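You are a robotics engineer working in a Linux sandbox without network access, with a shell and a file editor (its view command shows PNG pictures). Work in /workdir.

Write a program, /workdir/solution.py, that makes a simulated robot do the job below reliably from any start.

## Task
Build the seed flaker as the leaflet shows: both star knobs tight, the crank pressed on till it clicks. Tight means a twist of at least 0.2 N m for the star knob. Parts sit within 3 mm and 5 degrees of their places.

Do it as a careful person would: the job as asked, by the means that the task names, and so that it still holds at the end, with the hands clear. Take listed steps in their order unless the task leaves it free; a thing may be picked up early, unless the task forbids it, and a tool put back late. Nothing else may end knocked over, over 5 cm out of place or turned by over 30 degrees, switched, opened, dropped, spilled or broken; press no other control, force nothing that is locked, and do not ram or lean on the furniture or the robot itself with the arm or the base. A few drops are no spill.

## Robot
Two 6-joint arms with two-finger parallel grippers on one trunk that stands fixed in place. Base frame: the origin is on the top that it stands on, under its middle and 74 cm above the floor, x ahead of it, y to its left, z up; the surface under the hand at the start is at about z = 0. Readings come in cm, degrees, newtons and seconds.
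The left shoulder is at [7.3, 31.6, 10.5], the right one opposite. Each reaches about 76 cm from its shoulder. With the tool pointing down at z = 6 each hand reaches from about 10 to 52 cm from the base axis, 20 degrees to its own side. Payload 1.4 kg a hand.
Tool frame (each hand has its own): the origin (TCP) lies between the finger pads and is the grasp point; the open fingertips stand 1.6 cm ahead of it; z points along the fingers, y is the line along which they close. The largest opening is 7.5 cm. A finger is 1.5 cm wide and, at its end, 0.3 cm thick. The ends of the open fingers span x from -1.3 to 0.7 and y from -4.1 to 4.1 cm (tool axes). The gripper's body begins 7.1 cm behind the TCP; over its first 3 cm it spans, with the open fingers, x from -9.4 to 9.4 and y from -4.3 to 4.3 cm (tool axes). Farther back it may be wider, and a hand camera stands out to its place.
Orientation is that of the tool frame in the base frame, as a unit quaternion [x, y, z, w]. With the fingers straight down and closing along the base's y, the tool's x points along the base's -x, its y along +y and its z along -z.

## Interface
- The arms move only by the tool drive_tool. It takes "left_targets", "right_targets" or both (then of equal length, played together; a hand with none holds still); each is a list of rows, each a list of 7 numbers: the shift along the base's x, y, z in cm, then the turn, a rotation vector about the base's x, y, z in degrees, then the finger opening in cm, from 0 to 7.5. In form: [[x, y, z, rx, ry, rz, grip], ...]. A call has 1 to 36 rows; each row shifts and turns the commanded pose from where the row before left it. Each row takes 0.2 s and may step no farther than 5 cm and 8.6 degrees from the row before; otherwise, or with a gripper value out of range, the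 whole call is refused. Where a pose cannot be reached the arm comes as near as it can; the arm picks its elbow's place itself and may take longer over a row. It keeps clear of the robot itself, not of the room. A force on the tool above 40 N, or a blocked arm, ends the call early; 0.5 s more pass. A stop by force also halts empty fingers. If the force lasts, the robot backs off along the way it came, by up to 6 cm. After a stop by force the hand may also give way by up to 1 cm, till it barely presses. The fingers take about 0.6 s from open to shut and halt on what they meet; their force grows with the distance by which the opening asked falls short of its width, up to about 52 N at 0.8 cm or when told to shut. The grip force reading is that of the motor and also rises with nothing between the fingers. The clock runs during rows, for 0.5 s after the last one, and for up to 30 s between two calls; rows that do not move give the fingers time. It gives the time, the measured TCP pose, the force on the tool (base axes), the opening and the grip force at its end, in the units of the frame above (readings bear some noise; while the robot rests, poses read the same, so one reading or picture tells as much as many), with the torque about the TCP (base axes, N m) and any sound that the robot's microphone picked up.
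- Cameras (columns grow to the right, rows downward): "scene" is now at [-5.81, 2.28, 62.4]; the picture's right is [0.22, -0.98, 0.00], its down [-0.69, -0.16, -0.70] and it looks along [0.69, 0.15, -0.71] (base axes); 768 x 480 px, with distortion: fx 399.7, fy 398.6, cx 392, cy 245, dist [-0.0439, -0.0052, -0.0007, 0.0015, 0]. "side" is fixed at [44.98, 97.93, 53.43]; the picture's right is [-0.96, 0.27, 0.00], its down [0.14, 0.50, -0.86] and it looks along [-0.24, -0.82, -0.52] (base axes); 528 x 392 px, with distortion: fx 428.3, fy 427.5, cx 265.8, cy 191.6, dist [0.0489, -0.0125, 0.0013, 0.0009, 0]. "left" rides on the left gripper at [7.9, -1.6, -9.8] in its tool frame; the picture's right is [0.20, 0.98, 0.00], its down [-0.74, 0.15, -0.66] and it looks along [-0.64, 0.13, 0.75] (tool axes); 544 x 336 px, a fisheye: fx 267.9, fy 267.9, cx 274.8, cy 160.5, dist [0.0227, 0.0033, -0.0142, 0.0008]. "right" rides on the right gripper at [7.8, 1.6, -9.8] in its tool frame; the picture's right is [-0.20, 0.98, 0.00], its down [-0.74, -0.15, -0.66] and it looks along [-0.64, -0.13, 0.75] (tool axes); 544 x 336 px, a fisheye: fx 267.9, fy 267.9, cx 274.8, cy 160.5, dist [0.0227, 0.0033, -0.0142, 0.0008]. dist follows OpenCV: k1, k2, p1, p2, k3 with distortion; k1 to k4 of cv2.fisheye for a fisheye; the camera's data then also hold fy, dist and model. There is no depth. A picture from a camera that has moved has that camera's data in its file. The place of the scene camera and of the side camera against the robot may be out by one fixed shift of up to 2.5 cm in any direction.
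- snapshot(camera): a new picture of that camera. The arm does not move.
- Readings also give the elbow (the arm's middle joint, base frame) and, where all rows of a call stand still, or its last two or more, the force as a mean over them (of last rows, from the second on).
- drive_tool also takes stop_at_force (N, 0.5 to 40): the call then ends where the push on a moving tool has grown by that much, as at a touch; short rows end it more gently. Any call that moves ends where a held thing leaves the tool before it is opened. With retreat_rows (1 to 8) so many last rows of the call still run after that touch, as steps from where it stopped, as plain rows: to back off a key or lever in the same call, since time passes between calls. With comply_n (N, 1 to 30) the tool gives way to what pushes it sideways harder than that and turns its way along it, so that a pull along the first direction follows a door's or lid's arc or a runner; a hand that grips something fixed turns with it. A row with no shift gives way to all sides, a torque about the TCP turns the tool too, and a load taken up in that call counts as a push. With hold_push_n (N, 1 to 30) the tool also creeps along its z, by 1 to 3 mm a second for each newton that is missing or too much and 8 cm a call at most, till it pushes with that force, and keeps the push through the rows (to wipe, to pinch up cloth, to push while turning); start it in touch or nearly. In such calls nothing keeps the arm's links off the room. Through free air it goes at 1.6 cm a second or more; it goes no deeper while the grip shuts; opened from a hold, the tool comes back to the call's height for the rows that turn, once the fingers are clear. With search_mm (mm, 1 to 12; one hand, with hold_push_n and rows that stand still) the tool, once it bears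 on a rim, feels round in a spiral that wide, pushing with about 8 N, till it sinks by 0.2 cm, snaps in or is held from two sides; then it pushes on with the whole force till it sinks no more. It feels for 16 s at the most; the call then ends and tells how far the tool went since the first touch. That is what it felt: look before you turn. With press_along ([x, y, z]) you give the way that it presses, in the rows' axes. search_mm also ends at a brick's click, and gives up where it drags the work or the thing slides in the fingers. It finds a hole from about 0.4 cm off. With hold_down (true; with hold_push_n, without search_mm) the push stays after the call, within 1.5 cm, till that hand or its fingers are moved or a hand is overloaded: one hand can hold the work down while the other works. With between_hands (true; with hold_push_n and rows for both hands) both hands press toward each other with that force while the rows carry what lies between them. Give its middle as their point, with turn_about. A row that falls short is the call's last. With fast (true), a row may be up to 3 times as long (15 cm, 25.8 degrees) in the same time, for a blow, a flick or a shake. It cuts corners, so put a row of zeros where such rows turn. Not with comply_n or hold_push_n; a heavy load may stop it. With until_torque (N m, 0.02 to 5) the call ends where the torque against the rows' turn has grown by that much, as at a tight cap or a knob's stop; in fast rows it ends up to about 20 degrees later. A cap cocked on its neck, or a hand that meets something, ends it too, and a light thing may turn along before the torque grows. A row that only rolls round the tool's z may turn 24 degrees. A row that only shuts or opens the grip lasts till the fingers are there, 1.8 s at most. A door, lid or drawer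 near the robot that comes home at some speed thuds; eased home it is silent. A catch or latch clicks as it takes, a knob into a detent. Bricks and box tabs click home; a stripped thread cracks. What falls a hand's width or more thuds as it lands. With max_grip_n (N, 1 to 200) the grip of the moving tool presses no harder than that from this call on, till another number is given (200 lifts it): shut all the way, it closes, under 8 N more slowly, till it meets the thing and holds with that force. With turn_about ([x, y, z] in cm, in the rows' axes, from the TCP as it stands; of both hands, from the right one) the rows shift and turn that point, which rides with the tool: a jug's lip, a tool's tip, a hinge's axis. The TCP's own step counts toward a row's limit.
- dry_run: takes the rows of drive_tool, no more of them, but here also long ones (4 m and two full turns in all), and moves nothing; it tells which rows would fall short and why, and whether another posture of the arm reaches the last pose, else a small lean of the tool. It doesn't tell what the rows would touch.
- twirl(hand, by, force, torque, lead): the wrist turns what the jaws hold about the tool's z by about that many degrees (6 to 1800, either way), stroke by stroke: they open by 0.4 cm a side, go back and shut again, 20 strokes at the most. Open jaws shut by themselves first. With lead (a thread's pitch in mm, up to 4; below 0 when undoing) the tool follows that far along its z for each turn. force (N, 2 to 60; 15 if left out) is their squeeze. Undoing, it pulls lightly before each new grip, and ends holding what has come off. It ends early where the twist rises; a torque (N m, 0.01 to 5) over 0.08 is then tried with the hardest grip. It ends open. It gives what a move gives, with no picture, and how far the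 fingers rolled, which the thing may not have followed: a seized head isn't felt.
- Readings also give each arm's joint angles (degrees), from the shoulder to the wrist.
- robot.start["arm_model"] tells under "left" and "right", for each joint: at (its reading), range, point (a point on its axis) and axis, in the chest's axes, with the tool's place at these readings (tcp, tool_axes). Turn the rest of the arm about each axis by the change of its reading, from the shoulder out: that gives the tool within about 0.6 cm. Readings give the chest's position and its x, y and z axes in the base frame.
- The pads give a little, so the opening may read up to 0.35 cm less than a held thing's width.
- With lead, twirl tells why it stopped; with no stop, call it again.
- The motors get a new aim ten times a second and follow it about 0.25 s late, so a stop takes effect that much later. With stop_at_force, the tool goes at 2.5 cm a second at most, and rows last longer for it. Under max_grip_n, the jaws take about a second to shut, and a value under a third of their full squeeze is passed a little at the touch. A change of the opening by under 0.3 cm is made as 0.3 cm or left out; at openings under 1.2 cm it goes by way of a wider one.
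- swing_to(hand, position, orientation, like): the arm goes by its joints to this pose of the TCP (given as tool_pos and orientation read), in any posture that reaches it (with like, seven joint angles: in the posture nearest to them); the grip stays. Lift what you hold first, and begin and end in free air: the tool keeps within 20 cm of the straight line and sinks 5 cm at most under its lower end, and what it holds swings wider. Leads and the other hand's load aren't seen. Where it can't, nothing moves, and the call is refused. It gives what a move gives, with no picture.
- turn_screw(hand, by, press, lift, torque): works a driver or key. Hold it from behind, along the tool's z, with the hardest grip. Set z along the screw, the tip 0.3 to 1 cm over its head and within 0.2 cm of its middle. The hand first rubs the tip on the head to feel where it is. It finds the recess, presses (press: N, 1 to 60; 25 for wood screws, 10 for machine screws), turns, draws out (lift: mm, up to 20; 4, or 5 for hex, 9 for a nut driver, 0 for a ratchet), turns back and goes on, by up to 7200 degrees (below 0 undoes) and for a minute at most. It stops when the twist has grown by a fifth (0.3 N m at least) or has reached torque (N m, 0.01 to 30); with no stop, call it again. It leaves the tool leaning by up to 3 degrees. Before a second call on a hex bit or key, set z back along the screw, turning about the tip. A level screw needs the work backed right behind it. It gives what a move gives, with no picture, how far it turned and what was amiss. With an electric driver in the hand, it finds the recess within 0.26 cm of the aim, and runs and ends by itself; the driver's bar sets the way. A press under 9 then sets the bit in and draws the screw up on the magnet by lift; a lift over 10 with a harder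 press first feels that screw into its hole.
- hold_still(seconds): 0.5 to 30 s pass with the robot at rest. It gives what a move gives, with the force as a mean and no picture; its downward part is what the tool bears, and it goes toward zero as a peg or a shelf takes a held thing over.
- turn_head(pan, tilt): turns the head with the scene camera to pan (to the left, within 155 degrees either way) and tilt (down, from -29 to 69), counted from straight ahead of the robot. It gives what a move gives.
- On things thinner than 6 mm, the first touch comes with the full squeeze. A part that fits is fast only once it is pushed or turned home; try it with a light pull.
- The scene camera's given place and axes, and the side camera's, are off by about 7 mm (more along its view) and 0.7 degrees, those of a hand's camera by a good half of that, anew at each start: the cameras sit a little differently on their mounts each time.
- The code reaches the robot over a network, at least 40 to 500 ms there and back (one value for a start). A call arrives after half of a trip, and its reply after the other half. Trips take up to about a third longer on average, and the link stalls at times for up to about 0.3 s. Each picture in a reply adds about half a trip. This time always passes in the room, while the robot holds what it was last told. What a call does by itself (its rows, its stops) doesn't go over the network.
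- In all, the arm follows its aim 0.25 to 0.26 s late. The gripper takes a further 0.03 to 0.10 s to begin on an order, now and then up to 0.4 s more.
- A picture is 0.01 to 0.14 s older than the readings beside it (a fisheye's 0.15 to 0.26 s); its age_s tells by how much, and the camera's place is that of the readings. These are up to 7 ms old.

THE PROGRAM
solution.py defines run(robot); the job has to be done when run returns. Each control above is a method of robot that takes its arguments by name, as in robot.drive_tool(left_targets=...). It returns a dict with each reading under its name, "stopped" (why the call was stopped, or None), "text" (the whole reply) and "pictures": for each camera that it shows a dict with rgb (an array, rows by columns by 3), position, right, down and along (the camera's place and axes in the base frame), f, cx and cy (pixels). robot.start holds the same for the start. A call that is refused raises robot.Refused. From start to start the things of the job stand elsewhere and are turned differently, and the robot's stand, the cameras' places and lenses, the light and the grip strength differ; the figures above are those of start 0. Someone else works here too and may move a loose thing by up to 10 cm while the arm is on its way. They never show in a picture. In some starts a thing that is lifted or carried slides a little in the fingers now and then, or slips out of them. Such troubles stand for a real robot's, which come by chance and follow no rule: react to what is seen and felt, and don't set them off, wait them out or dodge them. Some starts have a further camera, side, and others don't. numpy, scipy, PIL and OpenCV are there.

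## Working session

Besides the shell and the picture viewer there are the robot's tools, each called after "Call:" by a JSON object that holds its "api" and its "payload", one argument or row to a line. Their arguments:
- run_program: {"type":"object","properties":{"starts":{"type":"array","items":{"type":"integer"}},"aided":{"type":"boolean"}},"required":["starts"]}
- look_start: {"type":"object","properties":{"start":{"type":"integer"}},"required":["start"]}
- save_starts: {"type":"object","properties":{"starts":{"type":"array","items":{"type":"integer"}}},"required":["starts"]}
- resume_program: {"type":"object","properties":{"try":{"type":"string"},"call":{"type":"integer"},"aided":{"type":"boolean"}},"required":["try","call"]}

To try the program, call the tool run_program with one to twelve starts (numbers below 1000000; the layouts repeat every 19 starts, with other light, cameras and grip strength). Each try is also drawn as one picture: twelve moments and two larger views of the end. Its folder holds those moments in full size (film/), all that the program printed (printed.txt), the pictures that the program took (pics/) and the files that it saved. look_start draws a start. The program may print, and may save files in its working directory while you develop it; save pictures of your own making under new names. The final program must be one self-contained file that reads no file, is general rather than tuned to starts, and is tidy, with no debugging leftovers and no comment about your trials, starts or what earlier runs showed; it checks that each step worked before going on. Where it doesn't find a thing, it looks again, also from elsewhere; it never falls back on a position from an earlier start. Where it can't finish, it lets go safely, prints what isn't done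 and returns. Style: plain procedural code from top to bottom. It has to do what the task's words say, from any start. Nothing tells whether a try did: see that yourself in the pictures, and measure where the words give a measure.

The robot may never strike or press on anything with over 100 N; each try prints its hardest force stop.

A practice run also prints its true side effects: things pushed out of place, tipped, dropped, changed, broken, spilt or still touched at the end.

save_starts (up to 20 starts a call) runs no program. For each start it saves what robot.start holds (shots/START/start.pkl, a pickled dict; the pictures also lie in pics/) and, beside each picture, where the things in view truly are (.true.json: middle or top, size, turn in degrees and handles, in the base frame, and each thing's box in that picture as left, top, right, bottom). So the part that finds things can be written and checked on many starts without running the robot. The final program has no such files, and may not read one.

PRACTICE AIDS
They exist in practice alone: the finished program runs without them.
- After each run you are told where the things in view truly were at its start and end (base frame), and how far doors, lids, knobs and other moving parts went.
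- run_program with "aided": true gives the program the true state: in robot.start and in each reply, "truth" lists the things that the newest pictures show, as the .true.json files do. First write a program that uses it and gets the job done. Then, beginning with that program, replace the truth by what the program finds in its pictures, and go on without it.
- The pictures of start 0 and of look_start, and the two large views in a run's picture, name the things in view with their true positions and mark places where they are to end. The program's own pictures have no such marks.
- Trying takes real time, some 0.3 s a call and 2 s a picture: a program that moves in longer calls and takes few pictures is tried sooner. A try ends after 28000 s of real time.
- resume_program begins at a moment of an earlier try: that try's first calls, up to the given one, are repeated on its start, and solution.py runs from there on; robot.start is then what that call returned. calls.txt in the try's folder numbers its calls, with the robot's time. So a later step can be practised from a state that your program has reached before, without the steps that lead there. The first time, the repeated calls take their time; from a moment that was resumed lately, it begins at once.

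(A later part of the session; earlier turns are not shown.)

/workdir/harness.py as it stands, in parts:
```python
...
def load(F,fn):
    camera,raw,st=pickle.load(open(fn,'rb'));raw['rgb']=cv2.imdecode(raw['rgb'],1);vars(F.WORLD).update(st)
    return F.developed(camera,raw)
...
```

Call:
{"api": "run_program", "payload": {
  "starts": [25,26,27,28,29,30,31,32]
}}

```text
start 25: the program ran to its end; ended at 1957 s after 792 calls; force stops 0; side effects: none; picture: runs/041_start25/film.png
truly, at the start (base frame, cm): flaker foot middle [33.0, 27.6, 1.3], turned -175.0 degrees; flaker side middle [39.2, 48.3, 7.0], turned -91.0 degrees; guard panel middle [36.9, 58.1, 3.4], turned -91.0 degrees; bearing block middle [27.7, 47.0, 1.9], turned -91.0 degrees; bearing block middle [21.7, 47.1, 1.9], turned -91.0 degrees; flaker side middle [39.1, 41.8, 7.0], turned 89.0 degrees; guard panel middle [42.4, 58.0, 3.4], turned -91.0 degrees; bearing block middle [27.5, 41.2, 1.9], turned -91.0 degrees; bearing block middle [21.5, 41.3, 1.9], turned -91.0 degrees; long roller middle [21.5, 0.6, 2.0], turned 0.0 degrees; short roller middle [28.2, 2.0, 2.0], turned 0.0 degrees; flaker top middle [25.4, 57.6, 1.9], turned -91.0 degrees; seed hopper middle [42.1, -15.9, 3.9], turned -19.0 degrees; hopper lid middle [29.8, -17.0, 2.1], turned -90.0 degrees; flake drawer middle [39.4, -6.0, 2.2], turned -90.0 degrees; star knob middle [21.0, -12.5, 1.2], turned -90.0 degrees
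truly, at the end (base frame, cm): flaker foot middle [32.1, 22.2, 1.3], turned -64.0 degrees; flaker side middle [30.3, 25.8, 7.6], turned -64.0 degrees; guard panel middle [35.6, 23.9, 9.4], turned 117.0 degrees; bearing block middle [28.8, 25.0, 10.9], turned -64.0 degrees; bearing block middle [32.4, 17.8, 10.9], turned -64.0 degrees; flaker side middle [33.9, 18.6, 7.6], turned 116.0 degrees; guard panel middle [28.6, 20.5, 9.4], turned 117.0 degrees; bearing block middle [31.7, 26.6, 10.9], turned -64.0 degrees; bearing block middle [35.4, 19.4, 10.9], turned -64.0 degrees; long roller middle [31.3, 20.1, 9.0], turned -154.0 degrees; flaker top middle [32.0, 22.2, 13.0], turned -64.0 degrees; seed hopper middle [32.1, 22.2, 16.2], turned -23.0 degrees; hopper lid middle [32.0, 22.2, 20.7], turned -34.0 degrees; flake drawer middle [31.1, 21.8, 4.4], turned -64.0 degrees; star knob middle [30.3, 25.8, 14.3], turned -42.0 degrees; star knob middle [33.9, 18.6, 14.3], turned -118.0 degrees
792 calls, wall 3162 cpu 187

start 26: the program ran to its end; ended at 1950 s after 857 calls; force stops 0; side effects: none; picture: runs/041_start26/film.png
truly, at the start (base frame, cm): flaker foot middle [39.8, 24.5, 1.3], turned -174.0 degrees; flaker side middle [43.9, 51.3, 7.0], turned -90.0 degrees; guard panel middle [41.4, 61.1, 3.4], turned -90.0 degrees; bearing block middle [32.4, 49.8, 1.9], turned -90.0 degrees; bearing block middle [26.4, 49.8, 1.9], turned -90.0 degrees; flaker side middle [43.9, 44.8, 7.0], turned 90.0 degrees; guard panel middle [46.9, 61.1, 3.4], turned -90.0 degrees; bearing block middle [32.4, 44.0, 1.9], turned -90.0 degrees; bearing block middle [26.4, 44.0, 1.9], turned -90.0 degrees; long roller middle [26.5, 0.6, 2.0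], turned 0.0 degrees; short roller middle [33.2, 2.0, 2.0], turned 0.0 degrees; flaker top middle [29.9, 60.3, 1.9], turned -90.0 degrees; seed hopper middle [49.4, -15.9, 3.9], turned -173.0 degrees; hopper lid middle [34.8, -17.0, 2.1], turned -90.0 degrees; flake drawer middle [44.4, -6.0, 2.2], turned -90.0 degrees; star knob middle [26.0, -12.5, 1.2], turned -90.0 degrees
truly, at the end (base frame, cm): flaker foot middle [32.0, 23.4, 1.3], turned -63.0 degrees; flaker side middle [30.2, 27.0, 7.6], turned -63.0 degrees; guard panel middle [35.5, 25.2, 9.4], turned 117.0 degrees; bearing block middle [28.8, 26.2, 10.9], turned -63.0 degrees; bearing block middle [32.5, 19.1, 10.9], turned -63.0 degrees; flaker side middle [33.9, 19.9, 7.6], turned 117.0 degrees; guard panel middle [28.6, 21.7, 9.4], turned 117.0 degrees; bearing block middle [31.7, 27.8, 10.9], turned -63.0 degrees; bearing block middle [35.4, 20.6, 10.9], turned -63.0 degrees; long roller middle [31.3, 21.4, 9.0], turned -153.0 degrees; short roller middle [33.5, 24.2, 9.0], turned 28.0 degrees; flaker top middle [32.1, 23.4, 13.0], turned -63.0 degrees; seed hopper middle [32.2, 23.4, 16.2], turned -142.0 degrees; hopper lid middle [32.1, 23.4, 20.7], turned -34.0 degrees; flake drawer middle [31.1, 23.0, 4.4], turned -63.0 degrees; star knob middle [30.2, 27.0, 14.3], turned -42.0 degrees
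857 calls, wall 3333 cpu 215

start 27: the program ran to its end; ended at 2058 s after 846 calls; force stops 0; side effects: none; picture: runs/041_start27/film.png
truly, at the start (base frame, cm): flaker foot middle [35.3, 23.1, 1.3], turned -108.0 degrees; flaker side middle [38.7, 49.2, 7.0], turned -87.0 degrees; guard panel middle [35.7, 58.8, 3.4], turned -87.0 degrees; bearing block middle [27.3, 47.1, 1.9], turned -87.0 degrees; bearing block middle [21.3, 46.7, 1.9], turned -87.0 degrees; flaker side middle [39.1, 42.7, 7.0], turned 93.0 degrees; guard panel middle [41.2, 59.1, 3.4], turned -87.0 degrees; bearing block middle [27.6, 41.3, 1.9], turned -87.0 degrees; bearing block middle [21.7, 41.0, 1.9], turned -87.0 degrees; long roller middle [21.5, 0.6, 2.0], turned 0.0 degrees; short roller middle [28.2, 2.0, 2.0], turned 0.0 degrees; flaker top middle [24.3, 57.4, 1.9], turned -87.0 degrees; seed hopper middle [45.0, -18.6, 4.0], turned -95.0 degrees; hopper lid middle [29.8, -17.0, 2.1], turned -90.0 degrees; flake drawer middle [39.4, -6.0, 2.2], turned -90.0 degrees; star knob middle [21.0, -12.5, 1.2], turned -90.0 degrees
truly, at the end (base frame, cm): flaker foot middle [32.9, 23.3, 1.3], turned -69.0 degrees; flaker side middle [31.4, 27.1, 7.6], turned -69.0 degrees; guard panel middle [36.6, 24.6, 9.4], turned 111.0 degrees; bearing block middle [29.9, 26.5, 10.9], turned -69.0 degrees; bearing block middle [32.8, 18.9, 10.9], turned -69.0 degrees; flaker side middle [34.3, 19.5, 7.6], turned 111.0 degrees; guard panel middle [29.3, 21.8, 9.4], turned 111.0 degrees; bearing block middle [33.0, 27.6, 10.9], turned -69.0 degrees; bearing block middle [35.8, 20.1, 10.9], turned -69.0 degrees; long roller middle [31.8, 21.5, 9.0], turned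 -159.0 degrees; short roller middle [34.4, 23.8, 9.0], turned 21.0 degrees; flaker top middle [32.9, 23.3, 13.0], turned -70.0 degrees; seed hopper middle [32.8, 23.2, 16.2], turned -108.0 degrees; hopper lid middle [32.8, 23.2, 20.7], turned -38.0 degrees; flake drawer middle [31.8, 23.0, 4.4], turned -69.0 degrees; star knob middle [31.4, 27.1, 14.3], turned -146.0 degrees
846 calls, wall 3248 cpu 340

start 28: the program ran to its end; ended at 2324 s after 885 calls; force stops 0; side effects: none; picture: runs/041_start28/film.png
truly, at the start (base frame, cm): flaker foot middle [39.4, 22.0, 1.3], turned 95.0 degrees; flaker side middle [43.5, 45.8, 7.0], turned -86.0 degrees; guard panel middle [40.4, 55.3, 3.4], turned -86.0 degrees; bearing block middle [32.1, 43.6, 1.9], turned -86.0 degrees; bearing block middle [26.1, 43.2, 1.9], turned -86.0 degrees; flaker side middle [43.9, 40.1, 7.0], turned 94.0 degrees; guard panel middle [45.9, 55.7, 3.4], turned -86.0 degrees; bearing block middle [32.5, 37.8, 1.9], turned -86.0 degrees; bearing block middle [26.5, 37.4, 1.9], turned -86.0 degrees; long roller middle [26.5, -4.4, 2.0], turned 0.0 degrees; short roller middle [33.2, -3.0, 2.0], turned 0.0 degrees; flaker top middle [29.0, 53.9, 1.9], turned -86.0 degrees; seed hopper middle [47.6, -21.2, 3.9], turned -14.0 degrees; hopper lid middle [34.8, -22.0, 2.1], turned -90.0 degrees; flake drawer middle [44.4, -11.0, 2.2], turned -90.0 degrees; star knob middle [35.4, -13.5, 1.2], turned 68.0 degrees
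truly, at the end (base frame, cm): flaker foot middle [28.5, 16.1, 1.3], turned -83.0 degrees; flaker side middle [28.0, 20.1, 7.6], turned -83.0 degrees; guard panel middle [32.4, 16.6, 9.4], turned 98.0 degrees; bearing block middle [27.5, 11.9, 10.9], turned -83.0 degrees; bearing block middle [26.4, 19.9, 10.9], turned -83.0 degrees; flaker side middle [29.1, 12.2, 7.6], turned 97.0 degrees; guard panel middle [24.7, 15.7, 9.4], turned 98.0 degrees; bearing block middle [30.7, 12.4, 10.9], turned -83.0 degrees; bearing block middle [29.6, 20.3, 10.9], turned -82.0 degrees; long roller middle [27.1, 14.5, 9.0], turned -172.0 degrees; short roller middle [30.1, 16.4, 9.0], turned 8.0 degrees; flaker top middle [28.5, 16.2, 13.0], turned -83.0 degrees; seed hopper middle [28.6, 16.2, 16.2], turned 23.0 degrees; hopper lid middle [28.6, 16.2, 20.7], turned -83.0 degrees; flake drawer middle [27.4, 16.1, 4.4], turned -83.0 degrees; star knob middle [29.1, 12.2, 14.3], turned 87.0 degrees
885 calls, wall 3666 cpu 231

start 29: the program ran to its end; ended at 2330 s after 847 calls; force stops 0; side effects: none; picture: runs/041_start29/film.png
truly, at the start (base frame, cm): flaker foot middle [40.7, 18.1, 1.3], turned 106.0 degrees; flaker side middle [42.9, 44.7, 7.0], turned -82.0 degrees; guard panel middle [39.2, 54.0, 3.4], turned -82.0 degrees; bearing block middle [31.7, 41.7, 1.9], turned -82.0 degrees; bearing block middle [25.8, 40.9, 1.9], turned -82.0 degrees; flaker side middle [43.8, 38.3, 7.0], turned 98.0 degrees; guard panel middle [44.6, 54.8, 3.4], turned -82.0 degrees; bearing block middle [32.5, 36.0, 1.9], turned -82.0 degrees; bearing block middle [26.6, 35.2, 1.9], turned -82.0 degrees; long roller middle [26.5, -4.4, 2.0], turned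 0.0 degrees; short roller middle [33.2, -3.0, 2.0], turned 0.0 degrees; flaker top middle [27.9, 51.8, 1.9], turned -82.0 degrees; seed hopper middle [49.0, -23.5, 3.9], turned 21.0 degrees; hopper lid middle [34.8, -22.0, 2.1], turned -90.0 degrees; flake drawer middle [44.4, -11.0, 2.2], turned -90.0 degrees; star knob middle [26.0, -17.5, 1.2], turned -90.0 degrees
truly, at the end (base frame, cm): flaker foot middle [28.9, 17.0, 1.3], turned -73.0 degrees; flaker side middle [27.8, 20.8, 7.6], turned -73.0 degrees; guard panel middle [32.7, 18.1, 9.4], turned 107.0 degrees; bearing block middle [28.6, 12.6, 10.9], turned -73.0 degrees; bearing block middle [26.2, 20.2, 10.9], turned -73.0 degrees; flaker side middle [30.1, 13.2, 7.6], turned 107.0 degrees; guard panel middle [25.2, 15.9, 9.4], turned 107.0 degrees; bearing block middle [31.7, 13.6, 10.9], turned -73.0 degrees; bearing block middle [29.3, 21.3, 10.9], turned -73.0 degrees; long roller middle [27.8, 15.1, 9.0], turned -163.0 degrees; short roller middle [30.5, 17.4, 9.0], turned 17.0 degrees; flaker top middle [29.0, 16.9, 13.0], turned 107.0 degrees; seed hopper middle [29.1, 16.9, 16.2], turned 162.0 degrees; hopper lid middle [29.1, 17.0, 20.7], turned -73.0 degrees; flake drawer middle [27.8, 16.7, 4.4], turned -73.0 degrees; star knob middle [30.1, 13.2, 14.3], turned -49.0 degrees
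847 calls, wall 3457 cpu 369

start 30: the program ran to its end; ended at 1871 s after 743 calls; force stops 0; side effects: none; picture: runs/041_start30/film.png
truly, at the start (base frame, cm): flaker foot middle [36.0, 21.5, 1.3], turned -97.0 degrees; flaker side middle [43.1, 43.9, 7.0], turned -91.0 degrees; guard panel middle [40.7, 53.6, 3.4], turned -91.0 degrees; bearing block middle [31.6, 42.5, 1.9], turned -91.0 degrees; bearing block middle [25.6, 42.5, 1.9], turned -91.0 degrees; flaker side middle [42.8, 36.6, 7.0], turned 89.0 degrees; guard panel middle [46.2, 53.6, 3.4], turned -91.0 degrees; bearing block middle [31.5, 36.7, 1.9], turned -91.0 degrees; bearing block middle [25.5, 36.7, 1.9], turned -91.0 degrees; long roller middle [26.5, -4.4, 2.0], turned 0.0 degrees; short roller middle [33.2, -3.0, 2.0], turned 0.0 degrees; flaker top middle [29.2, 53.0, 1.9], turned -91.0 degrees; seed hopper middle [48.3, -26.5, 4.0], turned 11.0 degrees; hopper lid middle [34.8, -22.0, 2.1], turned -90.0 degrees; flake drawer middle [44.4, -11.0, 2.2], turned -90.0 degrees; star knob middle [26.0, -17.5, 1.2], turned -90.0 degrees
truly, at the end (base frame, cm): flaker foot middle [29.9, 17.8, 1.3], turned -77.0 degrees; flaker side middle [29.0, 21.7, 7.6], turned -77.0 degrees; guard panel middle [33.6, 18.6, 9.4], turned 103.0 degrees; bearing block middle [27.3, 21.4, 11.0], turned -77.0 degrees; bearing block middle [29.2, 13.4, 11.0], turned -77.0 degrees; flaker side middle [30.8, 13.8, 7.6], turned 103.0 degrees; guard panel middle [26.1, 16.9, 9.4], turned 103.0 degrees; bearing block middle [30.6, 22.1, 10.9], turned -77.0 degrees; bearing block middle [32.4, 14.2, 10.9], turned -77.0 degrees; long roller middle [28.6, 16.1, 9.0], turned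 -167.0 degrees; short roller middle [31.5, 18.1, 9.0], turned 13.0 degrees; flaker top middle [29.8, 17.8, 13.0], turned -78.0 degrees; seed hopper middle [29.9, 17.8, 16.2], turned 55.0 degrees; hopper lid middle [29.9, 17.8, 20.7], turned -78.0 degrees; flake drawer middle [28.8, 17.7, 4.4], turned -77.0 degrees; star knob middle [30.8, 13.8, 14.3], turned -71.0 degrees
743 calls, wall 2969 cpu 211

start 31: the program ran to its end; ended at 1843 s after 722 calls; force stops 0; side effects: none; picture: runs/041_start31/film.png
truly, at the start (base frame, cm): flaker foot middle [40.6, 19.2, 1.3], turned -86.0 degrees; flaker side middle [43.9, 43.4, 7.0], turned -92.0 degrees; guard panel middle [41.6, 53.2, 3.4], turned -92.0 degrees; bearing block middle [32.3, 42.2, 1.9], turned -92.0 degrees; bearing block middle [26.3, 42.4, 1.9], turned -92.0 degrees; flaker side middle [43.7, 36.8, 7.0], turned 88.0 degrees; guard panel middle [47.1, 53.1, 3.4], turned -92.0 degrees; bearing block middle [32.2, 36.4, 1.9], turned -92.0 degrees; bearing block middle [26.2, 36.6, 1.9], turned -92.0 degrees; long roller middle [26.5, -4.4, 2.0], turned 0.0 degrees; short roller middle [33.2, -3.0, 2.0], turned 0.0 degrees; flaker top middle [30.1, 52.8, 1.9], turned -92.0 degrees; seed hopper middle [46.0, -22.5, 3.9], turned -90.0 degrees; hopper lid middle [34.8, -22.0, 2.1], turned -90.0 degrees; flake drawer middle [43.2, -10.7, 2.2], turned -90.0 degrees; star knob middle [26.0, -17.5, 1.2], turned -90.0 degrees
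truly, at the end (base frame, cm): flaker foot middle [31.1, 17.4, 1.3], turned -73.0 degrees; flaker side middle [30.0, 21.2, 7.6], turned -73.0 degrees; guard panel middle [34.8, 18.4, 9.4], turned 107.0 degrees; bearing block middle [28.4, 20.7, 11.0], turned -73.0 degrees; bearing block middle [30.7, 13.1, 11.0], turned -73.0 degrees; flaker side middle [32.3, 13.5, 7.6], turned 107.0 degrees; guard panel middle [27.4, 16.2, 9.4], turned 107.0 degrees; bearing block middle [31.5, 21.6, 10.9], turned -73.0 degrees; bearing block middle [33.8, 14.0, 10.9], turned -73.0 degrees; long roller middle [30.0, 15.6, 9.0], turned -163.0 degrees; short roller middle [32.7, 17.8, 9.0], turned 17.0 degrees; flaker top middle [31.2, 17.3, 13.0], turned -73.0 degrees; seed hopper middle [31.2, 17.3, 16.2], turned -80.0 degrees; hopper lid middle [31.3, 17.3, 20.7], turned -73.0 degrees; flake drawer middle [30.0, 17.1, 4.4], turned -73.0 degrees; star knob middle [30.0, 21.2, 14.3], turned 10.0 degrees
722 calls, wall 2737 cpu 200

start 32: the program ran to its end; ended at 3944 s after 1624 calls; force stops 0; side effects: none; picture: runs/041_start32/film.png
truly, at the start (base frame, cm): flaker foot middle [37.9, 22.4, 1.3], turned 179.0 degrees; flaker side middle [44.5, 45.5, 7.0], turned -90.0 degrees; guard panel middle [42.0, 55.2, 3.4], turned -90.0 degrees; bearing block middle [33.0, 44.0, 1.9], turned -90.0 degrees; bearing block middle [27.0, 44.0, 1.9], turned -90.0 degrees; flaker side middle [44.5, 39.0, 7.0], turned 90.0 degrees; guard panel middle [47.5, 55.2, 3.4], turned -90.0 degrees; bearing block middle [33.0, 38.2, 1.9], turned -90.0 degrees; bearing block middle [27.0, 38.2, 1.9], turned -90.0 degrees; long roller middle [26.5, -4.4, 2.0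], turned 0.0 degrees; short roller middle [33.2, -3.0, 2.0], turned 0.0 degrees; flaker top middle [30.5, 54.5, 1.9], turned -90.0 degrees; seed hopper middle [44.5, -25.7, 3.9], turned -171.0 degrees; hopper lid middle [34.8, -22.0, 2.1], turned -90.0 degrees; flake drawer middle [44.4, -11.0, 2.2], turned -90.0 degrees; star knob middle [35.3, -12.8, 1.2], turned -71.0 degrees
truly, at the end (base frame, cm): flaker foot middle [29.6, 18.1, 1.3], turned -72.0 degrees; flaker side middle [28.4, 21.9, 7.6], turned -72.0 degrees; guard panel middle [33.3, 19.3, 9.4], turned 108.0 degrees; bearing block middle [29.3, 13.8, 10.9], turned -72.0 degrees; bearing block middle [26.9, 21.4, 10.9], turned -72.0 degrees; flaker side middle [30.9, 14.3, 7.6], turned 108.0 degrees; guard panel middle [25.9, 16.9, 9.4], turned 108.0 degrees; bearing block middle [30.0, 22.4, 10.9], turned -72.0 degrees; bearing block middle [32.4, 14.8, 10.9], turned -72.0 degrees; long roller middle [28.5, 16.3, 9.0], turned -162.0 degrees; short roller middle [31.2, 18.6, 9.0], turned 18.0 degrees; flaker top middle [29.6, 18.2, 13.0], turned -71.0 degrees; seed hopper middle [15.5, -2.6, 3.5], turned 152.0 degrees; hopper lid middle [34.8, -22.0, 2.1], turned -90.0 degrees; flake drawer middle [28.5, 17.9, 4.4], turned -72.0 degrees; star knob middle [30.9, 14.3, 14.3], turned 28.0 degrees
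Gave up: the hopper doesn't go in. Not fitted: hopper, lid.
1624 calls, wall 5924 cpu 413
```

```bash
cd /workdir; cat > tr <<'E'
#!/bin/bash
for d in /workdir/runs/$1_start*; do echo "== ${d##*start}: $(grep -h "TROUBLE\|CHECK" $d/log.txt | grep -v "CHECK t[0-9]" | cut -c1-130 | awk '$2=="CHECK"{n=$1-p;p=$1;lim=($3=="knob")?150:(($3=="crank"||$3=="hopper"||$3=="drawer"||$3=="survey"||$3=="slide_foot")?55:36); if(n>lim) printf "[%s %s %d calls to %d] ",$3,$4,n,$1; next}{printf "%s; ",$0}' | sed 's/TROUBLE //g;s/an arm was stopped while//g')"; done
E
chmod +x tr; ./tr 041
```

```text
== 25: 45  sliding the foot: stopped in row 3 (left hand): the arm was blocked; the commanded pose is now; [knob 2 163 calls to 612] [crank  59 calls to 671] 698  pushing in the drawer: left hand out of reach, approached as far as the arm can; 
== 26: [knob 2 168 calls to 593] 781 the hopper doesn't go in; [hopper  147 calls to 827] 
== 27: 224 the block 4 isn't where it was; [knob 1 155 calls to 488] [knob 2 151 calls to 639] 702  lifting the drawer: stopped in row 5 (left hand): the held thing left the tool; the commanded; 709 the left arm finds no clear way; 732 the right arm finds no clear way; [drawer  104 calls to 784] 
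== 28: [knob 1 158 calls to 476] [knob 2 173 calls to 649] 821 the hopper doesn't go in; [hopper  131 calls to 857] 
== 29: [survey  68 calls to 68] 112 the side 1 has slipped; [side 1 39 calls to 140] 267 the block 3 isn't where it was; [crank  65 calls to 733] 
== 30: [knob 2 180 calls to 599] 
== 31: 656  setting down the hopper: right hand out of reach, approached as far as the arm can; 
== 32: 147 the block 1 isn't where it was; 706 the crank doesn't go in; [crank  229 calls to 824] [drawer  63 calls to 887] 1047 the hopper doesn't go in; 1181 the hopper doesn't go in; 1183 the left arm finds no clear way; 1302 the hopper doesn't go in; 1420 the hopper doesn't go in; 1422 the left arm finds no clear way; 1501 the hopper doesn't go in; 1504 the left arm finds no clear way; 1611 the hopper doesn't go in; 1611 the left arm finds no clear way; [clear_away  737 calls to 1624] 
```

```bash
cd /workdir && for s in 26 28 32; do echo == $s; W=120 ./lg 041_start$s 680 1200 | grep "hopper" | grep "entered\|in hand\|at hopper\|set down\|seated\|TROUBLE\|home" | cut -c1-75 | head -22; done
```

```text
== 26
686 at hopper [-0.02 -0.07 -0.11 -0.19 0.04 0.19] 0.41
692 set down hopper [ 0. 0.11 0.23 0.12 -0.3 -0.09]
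699 at hopper [-0.02 0.08 0.02 0.15 0.42 0.35] 0.19
711 entered hopper -0.09 [0.09 0.44 0. ] [0.4 0.74 0.4 3.01 2.56 8.9 ]
721 entered hopper 0.08 [-0.4 0.91 0. ] [0.3 0.3 0.28 1.95 1.87 8.87]
731 entered hopper 0.07 [0.94 0.84 0. ] [ 0.27 0.26 0.24 1.72 2.03 10.03]
740 entered hopper 0.09 [-0.62 0.81 0. ] [ 0.27 0.25 0.24 1.79 1.83 11.2 ]
751 entered hopper 0.06 [0.4 0.86 0. ] [ 0.29 0.3 0.27 1.98 1.92 12.27]
760 entered hopper 0.13 [ 0.63 -0.21 0. ] [ 0.31 0.34 0.29 1.98 1.79 13.24]
769 entered hopper 0.08 [2.47 0.56 0. ] [ 0.25 0.24 0.22 1.75 1.96 14.15]
779 entered hopper 0.09 [-1.82 -0.13 0. ] [ 0.31 0.31 0.28 1.69 1.72 15. ]
781 TROUBLE the hopper doesn't go in
782 in hand hopper [-0.03 -0.02 0.21 -0.74 1.31 0.35] 8
794 entered hopper 0.05 [0.1 0.7 0. ] [ 0.22 0.25 0.21 1.54 1.36 19.51]
803 entered hopper 0.07 [-0.1 0.9 0. ] [ 0.25 0.27 0.23 1.78 1.72 20.17]
812 entered hopper 0.04 [1.39 0.82 0. ] [ 0.27 0.25 0.24 1.68 1.8 20.79]
822 entered hopper 0.62 [-0.42 0.04 0. ] [ 0.3 0.3 0.27 1.72 1.7 21.38]
823 home hopper 0.01 [ 0.37 -0.55 0. ]
827 seated hopper [Y, Y] [ 0.03 -0.01 0.01 -0.03 0.39 -0. ] [ 0.08 -0.1 0.0
== 28
730 at hopper [ 0.11 0.13 0.16 -0.4 0.12 -0.1 ] 0.19
737 set down hopper [-0.07 0.07 0.15 0.42 0.29 -0.24]
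745 at hopper [ 0.03 0.09 0.07 -0.11 0.36 -0.03] 0.38
756 entered hopper 0.02 [-0.19 0.3 0. ] [0.23 0.25 0.21 1.48 1.36 6.99]
766 entered hopper 0.02 [-0.62 0.25 0. ] [0.26 0.27 0.25 1.8 1.59 8.66]
775 entered hopper 0.00 [2.49 0.62 0. ] [ 0.26 0.26 0.23 1.72 1.64 10. ]
784 entered hopper 0.01 [-1.31 1.03 0. ] [ 0.24 0.22 0.2 1.73 1.92 11.19]
793 entered hopper 0.01 [0.84 1.79 0. ] [ 0.23 0.24 0.22 1.77 1.57 12.26]
802 entered hopper 0.09 [0.52 0.49 0. ] [ 0.24 0.26 0.23 1.88 1.6 13.25]
810 entered hopper 0.00 [ 2.49 -0. 0. ] [ 0.22 0.2 0.18 1.61 1.87 14.25]
819 entered hopper -0.02 [-2.1 0.58 0. ] [ 0.23 0.26 0.21 2.03 1.77 15.02]
821 TROUBLE the hopper doesn't go in
822 in hand hopper [-0.07 -0.03 0.32 -0.59 -1.82 0.18] 6
834 entered hopper -0.04 [0.13 0.81 0. ] [ 0.23 0.23 0.21 1.52 1.37 19.48]
844 entered hopper 0.03 [-0.01 0.27 0. ] [ 0.26 0.27 0.23 1.75 1.61 20.12]
852 entered hopper 0.69 [1.12 0.27 0. ] [ 0.23 0.26 0.22 1.84 1.49 20.73]
853 home hopper 0.05 [0.84 0.38 0. ]
857 seated hopper [Y, Y] [-0.01 -0.04 -0.04 0.08 0.04 0. ] [0.03 0. 0.06 0.
== 32
891 at hopper [ 0.13 -0.03 0.06 0.41 0.14 -0.23] 0.13
899 set down hopper [-0.08 0.11 0.31 -0.09 0.19 0.21]
913 at hopper [ 0.01 -0.11 0.26 0.2 -0.37 -0.35] 0.21
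933 entered hopper -0.17 [2.8 4.46 0. ] [0.35 0.35 0.32 1.64 1.55 7.04]
949 entered hopper -0.42 [3.57 4.24 0. ] [0.32 0.33 0.3 1.7 1.65 8.72]
965 entered hopper -0.42 [3.44 4.42 0. ] [ 0.36 0.38 0.34 1.88 1.66 10.07]
981 entered hopper -0.24 [1.74 3.4 0. ] [ 0.38 0.37 0.35 1.96 1.9 11.24]
997 entered hopper -0.29 [3.83 5.25 0. ] [ 0.33 0.36 0.32 1.85 1.79 12.32]
1013 entered hopper -0.34 [3.05 2.55 0. ] [ 0.38 0.37 0.33 1.71 1.8 13.29]
1029 entered hopper -0.27 [4.87 3.56 0. ] [ 0.36 0.37 0.34 1.86 1.77 14.2 ]
1045 entered hopper -0.28 [0.45 3.74 0. ] [ 0.36 0.35 0.32 2.38 2.26 15.32]
1047 TROUBLE the hopper doesn't go in
1048 in hand hopper [-0.29 -0.02 -0.01 0.34 0.17 -0.13] 9
1067 entered hopper -0.45 [3.36 3.99 0. ] [ 0.34 0.33 0.3 1.72 1.64 19.52]
1083 entered hopper -0.12 [3.57 3.77 0. ] [ 0.36 0.39 0.34 2.24 1.83 20.17]
1099 entered hopper -0.31 [4.46 4. 0. ] [ 0.38 0.36 0.34 1.8 1.8 20.78]
1115 entered hopper -0.31 [2.89 4.03 0. ] [ 0.34 0.35 0.32 2.03 1.79 21.37]
1131 entered hopper -0.22 [3.36 5.19 0. ] [ 0.36 0.33 0.3 1.71 1.91 21.95]
1147 entered hopper -0.36 [2.85 2.8 0. ] [ 0.35 0.33 0.3 1.73 1.76 22.52]
1163 entered hopper -0.29 [6.53 4.44 0. ] [ 0.4 0.38 0.36 1.8 1.71 23.06]
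1179 entered hopper -0.10 [2.32 3.66 0. ] [ 0.37 0.39 0.35 2.09 1.85 23.59]
1181 TROUBLE the hopper doesn't go in
```

```bash
cd /workdir && W=230 ./lg 041_start32 900 960 | grep -v arrived | cut -c1-200 | head -70
```

```text
900 r1} t=2278 ([14.63, -6.14, 7.19], [0.5, -1.1, 0.6], 1.72) 
901 r5} t=2280 ([14.48, -6.46, 10.34], [1.1, -1.3, -3.2], 1.72) 
902 r19} t=2285 ([24.77, -39.44, 19.75], [0.2, 1.5, -0.8], 1.72) 
903 l36} t=2293 ([30.67, 6.27, 19.66], [-0.1, 2.4, -1.9], 3.99) 
904 l24} t=2299 ([14.53, 2.14, 9.71], [-1.3, 0.4, 2.6], 3.99) 
905 pic left |hopper q0.74 c0.93 s4 a34 
905 over hopper [ 2.26 -0.69 -1.19 -1.53 1.09 1.83]
906 l20} t=2304 ([17.33, 1.59, 9.68], [0.2, -0.5, 1.9], 3.99) 
907 pic left |hopper q0.72 c0.74 s2 a26 |hopper wide q0.73 c0.74 s2 a27 
907 over hopper [-0.38 -0.47 0.29 0.5 -0.87 -1.89]
908 l9} t=2308 ([17.25, 1.9, 9.67], [-1.2, -0.8, 1.2], 3.99) 
909 pic left |hopper q0.68 c0.76 s1 a28 |hopper wide q0.72 c0.74 s0 a28 
909 over hopper [-0.23 -0.19 0.23 0.32 -0.3 -0.28]
910 l9} t=2311 ([17.15, 1.94, 9.89], [-0.9, 0.3, 1.2], 3.99) 
911 pic left |hopper q0.69 c0.72 s1 a27 |hopper wide q0.69 c0.72 s0 a27 
911 over hopper [-0.28 -0.19 0. 0.5 -0.27 -0.45]
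912 l8} t=2314 ([17.05, 2.02, 6.9], [0.8, -0.4, 0.5], 2.5) 
913 l1} t=2315 ([17.06, 1.9, 6.97], [-1.0, 1.9, 3.5], 0.21) 
913 at hopper [ 0.01 -0.11 0.26 0.2 -0.37 -0.35] 0.21
914 l5} t=2317 ([17.25, 1.76, 10.0], [0.0, -0.4, -3.0], 0.21) 
915 l36} t=2328 ([31.24, 10.98, 22.28], [1.1, -2.2, 0.7], 0.19) 
916 l21} t=2333 ([30.67, 21.13, 21.28], [0.9, -0.2, 0.4], 0.13) 
917 pic left |top q0.90 c0.80 s2 a12 |hopper q0.86 c0.98 s1 a32 
918 r36} t=2343 ([41.9, 3.46, 23.0], [-6.8, -3.1, -4.0], 7.48) 
919 r5} t=2345 ([43.13, 5.34, 24.1], [-6.5, -1.9, -4.6], 7.48) 
920 pic right |side 2 q0.54 c0.90 s2 a6 BAD |top q0.84 c0.61 s2 a25 |side 1 q0.81 c0.87 s0 a3 |hopper q0.88 c0.98 s0 a28 
921 r23} t=2353 ([22.43, 6.39, 22.1], [0.2, 2.5, 1.2], 7.48) 
922 l9} t=2355 ([30.75, 21.77, 20.18], [0.8, -0.6, 0.5], 0.13) 
923 pic left |top q0.82 c0.80 s1 a12 |hopper q0.78 c0.98 s1 a32 
924 pic right |side 2 q0.69 c0.65 s13 a10 |top q0.68 c0.88 s11 a26 |top wide q0.78 c0.81 s8 a26 |side 1 q0.81 c0.87 s2 a8 |hopper q0.80 c0.98 s3 a25 
924 line hopper 0.44 [5.69 4.53 0. ] [5.69 5.62 1.39] [1. 1. 1. 1. 1. 1.]
925 l9} t=2359 ([30.7, 21.82, 20.34], [0.1, -1.2, 0.9], 0.13) 
925 line hopper 0.56 [5.24 4.88 0. ] [5.24 5.44 1.04] [ True True True True True True]
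926 l9} t=2362 ([30.58, 21.85, 20.25], [-1.1, -1.2, -0.3], 0.13) 
926 line hopper 0.48 [4.55 3.56 0. ] [4.55 4.3 1.24] [ True True True True True True]
927 l9} t=2364 ([30.65, 21.94, 20.2], [-0.1, 0.0, 0.3], 0.13) 
927 line hopper 0.42 [3.85 4.75 0. ] [4.75 4.44 0.43] [ True True True True True True]
928 l9} t=2367 ([30.62, 22.04, 20.08], [-0.9, -0.5, 0.1], 0.13) 
928 line hopper 0.31 [2.69 4.51 0. ] [4.51 4.02 0.46] [False True True True False False]
929 l9} t=2369 ([30.71, 22.02, 20.36], [0.1, -1.2, 0.8], 0.13) 
929 line hopper 0.60 [3.7 6.03 0. ] [6.03 5.48 0.51] [False True True True False False]
930 l9} t=2372 ([30.72, 22.02, 20.12], [-2.1, -0.2, -1.6], 0.13) 
930 line hopper 0.34 [3.16 5.3 0. ] [5.3 4.75 0.52] [False True True True False False]
931 l9} t=2374 ([30.74, 21.92, 20.27], [0.1, -0.3, 1.1], 0.13) 
931 line hopper 0.50 [4.5 5.46 0. ] [5.46 5.54 0.27] [False True True True False False]
932 l9} t=2377 ([30.65, 21.97, 20.04], [-0.2, 1.3, -0.7], 0.13) 
932 line hopper 0.27 [3.43 4.27 0. ] [4.27 4.28 0.17] [False True True True False False]
933 l6} t=2379 ([30.69, 22.01, 19.95], [-1.6, 0.0, -1.7], 0.13) 
933 entered hopper -0.17 [2.8 4.46 0. ] [0.35 0.35 0.32 1.64 1.55 7.04]
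934 pic right |side 2 q0.59 c0.74 s3 a9 |top q0.77 c0.84 s2 a26 |side 1 q0.86 c0.87 s0 a7 |hopper q0.81 c0.98 s0 a25 
935 l3} t=2381 ([31.3, 21.79, 21.06], [-1.7, -0.5, -4.0], 0.13) 
936 r15} t=2386 ([29.62, 8.02, 22.13], [-3.5, -3.3, -3.8], 7.48) 
937 pic right |top q0.84 c0.78 s6 a28 |side 1 q0.81 c0.87 s0 a4 |hopper q0.81 c0.95 s6 a35 
938 l9} t=2389 ([30.66, 22.03, 20.14], [0.1, -0.8, 0.3], 0.13) 
939 pic left |top q0.79 c0.85 s6 a13 |hopper q0.79 c0.98 s4 a32 
940 pic right |top q0.87 c0.77 s1 a26 |side 2 q0.51 c0.60 s0 a3 BAD |side 1 q0.80 c0.87 s0 a4 |hopper q0.75 c0.92 s2 a34 
940 line hopper 0.35 [3.18 5.39 0. ] [5.39 4.99 0.64] [1. 1. 1. 1. 1. 1.]
941 l9} t=2393 ([30.65, 21.81, 20.27], [-0.3, -1.0, 0.1], 0.13) 
941 line hopper 0.44 [5.47 4.21 0. ] [5.47 5.22 1.42] [ True True True True True True]
942 l9} t=2396 ([30.69, 21.97, 20.38], [-0.4, -1.5, 0.1], 0.13) 
942 line hopper 0.58 [4.57 5.51 0. ] [5.51 5.45 0.4 ] [ True True True True True True]
943 l9} t=2398 ([30.6, 22.06, 20.25], [0.5, -0.6, 0.7], 0.13) 
943 line hopper 0.42 [2.85 4.58 0. ] [4.58 4.14 0.41] [False True True True False False]
944 l9} t=2401 ([30.67, 21.99, 20.33], [0.6, -0.9, -0.2], 0.13) 
944 line hopper 0.52 [4.03 5.09 0. ] [5.09 5.13 0.11] [False True True True False False]
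945 l9} t=2404 ([30.75, 21.94, 20.22], [0.3, -0.3, -1.0], 0.13) 
945 line hopper 0.40 [4.52 5.39 0. ] [5.39 5.45 0.33] [False True True True False False]
946 l9} t=2406 ([30.65, 22.0, 20.28], [0.3, -0.4, 0.4], 0.13) 
946 line hopper 0.47 [3.94 5.03 0. ] [5.03 4.98 0.13] [False True True True False False]
```

```bash
cd /workdir && W=200 ./lg 041_start28 748 770 | grep -v arrived | cut -c1-170 | grep "pic\|line\|entered"; cat crop.py; grep -o "arrived [0-9.]*" runs/041_start32/log.txt | awk '{printf "%s ",$2}' | cut -c1-900; python3 -c "
import pickle,flaker,numpy as np
np.set_printoptions(precision=2,suppress=True)
for c in ('knob_2','crank','drawer','t1047'):
  s=pickle.load(open('runs/041_start32/ck_%s.pkl'%c,'rb'))[1];print(c,[(a.lag,a.q) for a in s['arms'].values()])"
```

```text
748 pic left |top q0.91 c0.72 s4 a16 |hopper q0.80 c0.98 s4 a33 
750 pic right |top q0.83 c0.97 s2 a29 |side 2 q0.73 c0.92 s0 a10 |side 1 q0.84 c0.87 s0 a7 |hopper q0.84 c0.98 s2 a34 
753 pic left |top q0.83 c0.92 s2 a17 |hopper q0.76 c0.98 s4 a33 
754 pic right |side 2 q0.80 c0.60 s0 a4 |top q0.78 c0.47 s3 a22 |side 1 q0.54 c0.87 s1 a3 BAD |hopper q0.89 c0.96 s5 a30 
754 line hopper 0.30 [0.38 1.28 0. ] [1.28 1.1 0.26] [1. 1. 1. 1. 1. 1.]
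755 line hopper 0.24 [-0.66 -0.49 0. ] [0.66 0.5 0.39] [False True True True False False]
756 entered hopper 0.02 [-0.19 0.3 0. ] [0.23 0.25 0.21 1.48 1.36 6.99]
757 pic right |side 2 q0.73 c0.60 s0 a4 |top q0.85 c0.46 s1 a22 |side 1 q0.63 c0.87 s1 a3 |hopper q0.86 c0.91 s1 a30 
760 pic right |top q0.86 c0.97 s2 a25 |side 2 q0.73 c0.80 s0 a6 |side 1 q0.89 c0.60 s0 a5 |hopper q0.71 c0.92 s4 a36 |hopper wide q0.72 c0.92 s2 a36 
762 pic left |top q0.84 c0.92 s3 a17 |hopper q0.78 c0.98 s6 a33 
763 pic right |top q0.87 c0.90 s0 a24 |side 2 q0.78 c0.80 s0 a6 |side 1 q0.90 c0.60 s0 a5 |hopper q0.73 c0.92 s1 a35 
763 line hopper 0.36 [-1.23 0.54 0. ] [1.23 0. 1.24] [1. 1. 1. 1. 1. 1.]
764 line hopper 0.19 [ 0.98 -0.66 0. ] [0.98 0.14 1.05] [ True False False False True True]
765 line hopper -0.02 [-0.55 0.34 0. ] [0.55 0.09 0.51] [ True False False False True True]
766 entered hopper 0.02 [-0.62 0.25 0. ] [0.26 0.27 0.25 1.8 1.59 8.66]
767 pic right |top q0.86 c0.86 s0 a22 |side 2 q0.62 c0.80 s0 a5 |side 1 q0.89 c0.60 s0 a5 |hopper q0.63 c0.92 s1 a32 |hopper wide q0.63 c0.92 s1 a32 
770 pic right |top q0.81 c0.89 s1 a28 |side 1 q0.91 c0.87 s0 a7 |hopper q0.83 c0.96 s1 a31 
import sys,glob,harness,flaker as F,dbg,cv2,numpy as np
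# crop.py run part half_px n...: zoomed crops about a part's origin, raw above and overlay below
run=sorted(glob.glob(f"runs/{sys.argv[1]}*"),key=len)[0];part=sys.argv[2];h=int(sys.argv[3]);ims=[]
for n in sys.argv[4:]:
    p=harness.load(F,f'{run}/st/{int(n):04d}.pkl');z=4
    F.track_all(p,[k for k in F.WORLD.found if F.norm(F.middle_of(k)-F.middle_of(part))<12])
    u,v=F.to_pixels(p.lens,F.apply(F.inv(F.pose(p.eye)),F.pose(part)[:3,3]))
    raw=cv2.resize(dbg.bright(p.lens['rgb']),None,fx=z,fy=z,interpolation=cv2.INTER_CUBIC);ov=dbg.overlay(p,None,z)
    if p.camera!='scene': ov=cv2.rotate(ov,cv2.ROTATE_180)
    c=[cv2.resize(cv2.getRectSubPix(i,(2*h*z,2*h*z),(float(u*z),float(v*z))),(400,400),interpolation=cv2.INTER_AREA) for i in (raw,ov)]
    ims.append(np.vstack([cv2.rotate(i,cv2.ROTATE_180) if p.camera!='scene' else i for i in c]))
cv2.imwrite('v/show.jpg',np.hstack(ims))
0.4 0.2 0.3 0.5 0.5 0.2 0.4 0.3 0.3 0.4 0.7 0.3 0.3 0.3 0.2 0.3 0.3 0.3 0.5 0.1 0.4 0.4 0.2 0.3 0.3 0.4 0.3 0.6 0.6 0.1 0.3 0.2 0.4 0.3 0.4 0.4 0.3 0.5 0.3 0.3 0.4 0.3 0.3 0.2 0.4 0.5 0.4 0.4 0.3 0.3 0.2 0.3 0.5 0.4 0.3 0.2 0.2 0.3 0.4 0.4 0.2 0.3 0.2 0.5 0.2 0.4 0.6 0.4 0.4 0.2 0.3 0.3 0.3 0.1 0.5 0.2 0.3 0.4 0.2 0.1 0.3 0.4 0.2 0.8 0.6 0.6 0.7 0.4 0.3 0.5 0.3 0.3 0.5 0.6 0.4 0.3 0.4 0.4 0.4 1.4 0.2 0.4 1.1 0.9 0.6 0.3 1.0 0.4 2.3 0.3 0.4 3.0 1.1 1.6 0.6 0.6 0.4 0.4 0.3 0.6 0.3 0.6 0.3 0.4 0.8 0.6 0.7 0.4 0.4 0.5 0.3 0.4 0.4 0.5 0.4 1.2 0.6 0.4 0.5 0.4 0.3 0.7 0.7 0.3 0.5 0.6 1.4 0.5 0.6 0.4 0.7 0.7 0.6 0.3 0.5 0.5 0.6 1.7 0.4 0.7 0.5 0.5 0.8 0.6 0.5 0.6 0.3 0.4 1.3 1.6 0.4 1.3 1.1 0.8 0.8 0.6 0.6 0.5 0.9 0.7 0.5 0.8 0.7 0.6 1.8 0.6 
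knob_2 [(array([ 0.25, -0.5 , -0.35,  0.3 ,  0.5 ,  0.3 ]), array([ 30.84,   4.83,  85.59,  81.68, 100.08,  41.23])), (array([ 0.25, -0.5 , -0.35,  0.3 ,  0.5 ,  0.3 ]), array([ 73.95, -22.6 , 110.63,  49.37,  95.91,   3.95]))]
crank [(array([ 0.25, -0.5 , -0.35,  0.3 ,  0.5 ,  0.3 ]), array([ 60.59,  -2.31, 117.55,  50.16, 149.08,  72.85])), (array([ 0.25, -0.5 , -0.35,  0.3 ,  0.5 ,  0.3 ]), array([ 23.13, -16.2 , 116.17,  55.98,  48.3 , -53.88]))]
drawer [(array([-1.05, -0.9 , -0.21, -0.3 ,  1.2 , -0.72]), array([ 61.2 ,   6.81, 117.55,  68.29, 109.96,  -4.33])), (array([ 0.25, -0.5 , -0.35,  0.3 ,  0.5 ,  0.3 ]), array([ 29.49, -10.32, 119.59,  39.09,  45.7 , -40.48]))]
t1047 [(array([-0.3 , -0.02, -0.26, -1.  ,  0.41,  1.6 ]), array([ 17.55, -15.36,  99.04,  68.02,  93.05,   8.5 ])), (array([ 0.25, -0.5 , -0.35,  0.3 ,  0.5 ,  0.3 ]), array([ 66.05,   7.29,  88.83,  46.14,  96.67, -29.84]))]
```

```bash
cd /workdir && ls && wc -l src/*.py && cat full && cat build.py
```

```text
__pycache__
ba.py
ba1.pkl
ba_f.py
ba_p.py
ba_q.py
ba_r.py
build.py
cal.py
crop.py
dbg.py
dev.py
dims_lin.pkl
dims_sq.pkl
e1.py
e2.py
e3.py
e4.py
ed.py
exp.py
fing.pkl
fing.py
flaker.py
frozen
full
geo.py
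harness.py
kin.py
knobviews.pkl
leaf.py
lg
mk
models.py
mont.py
old
pics
plan_test.py
runs
shots
show.py
solution.py
src
start0
t1.py
t10.py
t11.py
t12.py
t13.py
t14.py
t15.py
t16.py
t17.py
t18.py
t19.py
t2.py
t20.py
t3.py
t4.py
t5.py
t6.py
t6b.py
t6c.py
t6d.py
t7.py
t8.py
t9.py
tr
v
vis.py
why.py
   102 src/10_geometry.py
   309 src/20_shapes.py
   231 src/30_state.py
   543 src/40_vision.py
   261 src/50_motion.py
   192 src/60_looking.py
   227 src/70_places.py
   386 src/80_handling.py
    59 src/85_foot.py
    79 src/86_knob.py
    57 src/87_crank.py
    81 src/90_job.py
  2527 total
#!/bin/bash
# writes the logging full-run wrapper as solution.py, with a frozen copy of the code
cd /workdir; python3 build.py; mkdir -p frozen; rm -rf v/slot*; n=f$(date +%H%M%S); cp flaker.py frozen/$n.py
cat > solution.py <<F
import os;os.environ.setdefault('OMP_NUM_THREADS','1');os.environ.setdefault('OPENBLAS_NUM_THREADS','1')
import sys;sys.path[:0]=['/workdir','/workdir/frozen']
import harness,$n as F
def run(robot): harness.full(robot,F,drops=${1:-False})
F
import glob,sys
def text(upto='99'):
    return '\n\n'.join(open(f).read().rstrip('\n')+'\n' for f in sorted(glob.glob('/workdir/src/*.py')) if f.split('/')[-1][:2]<=upto)
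if __name__=='__main__':
    open('/workdir/flaker.py','w').write(text())
```

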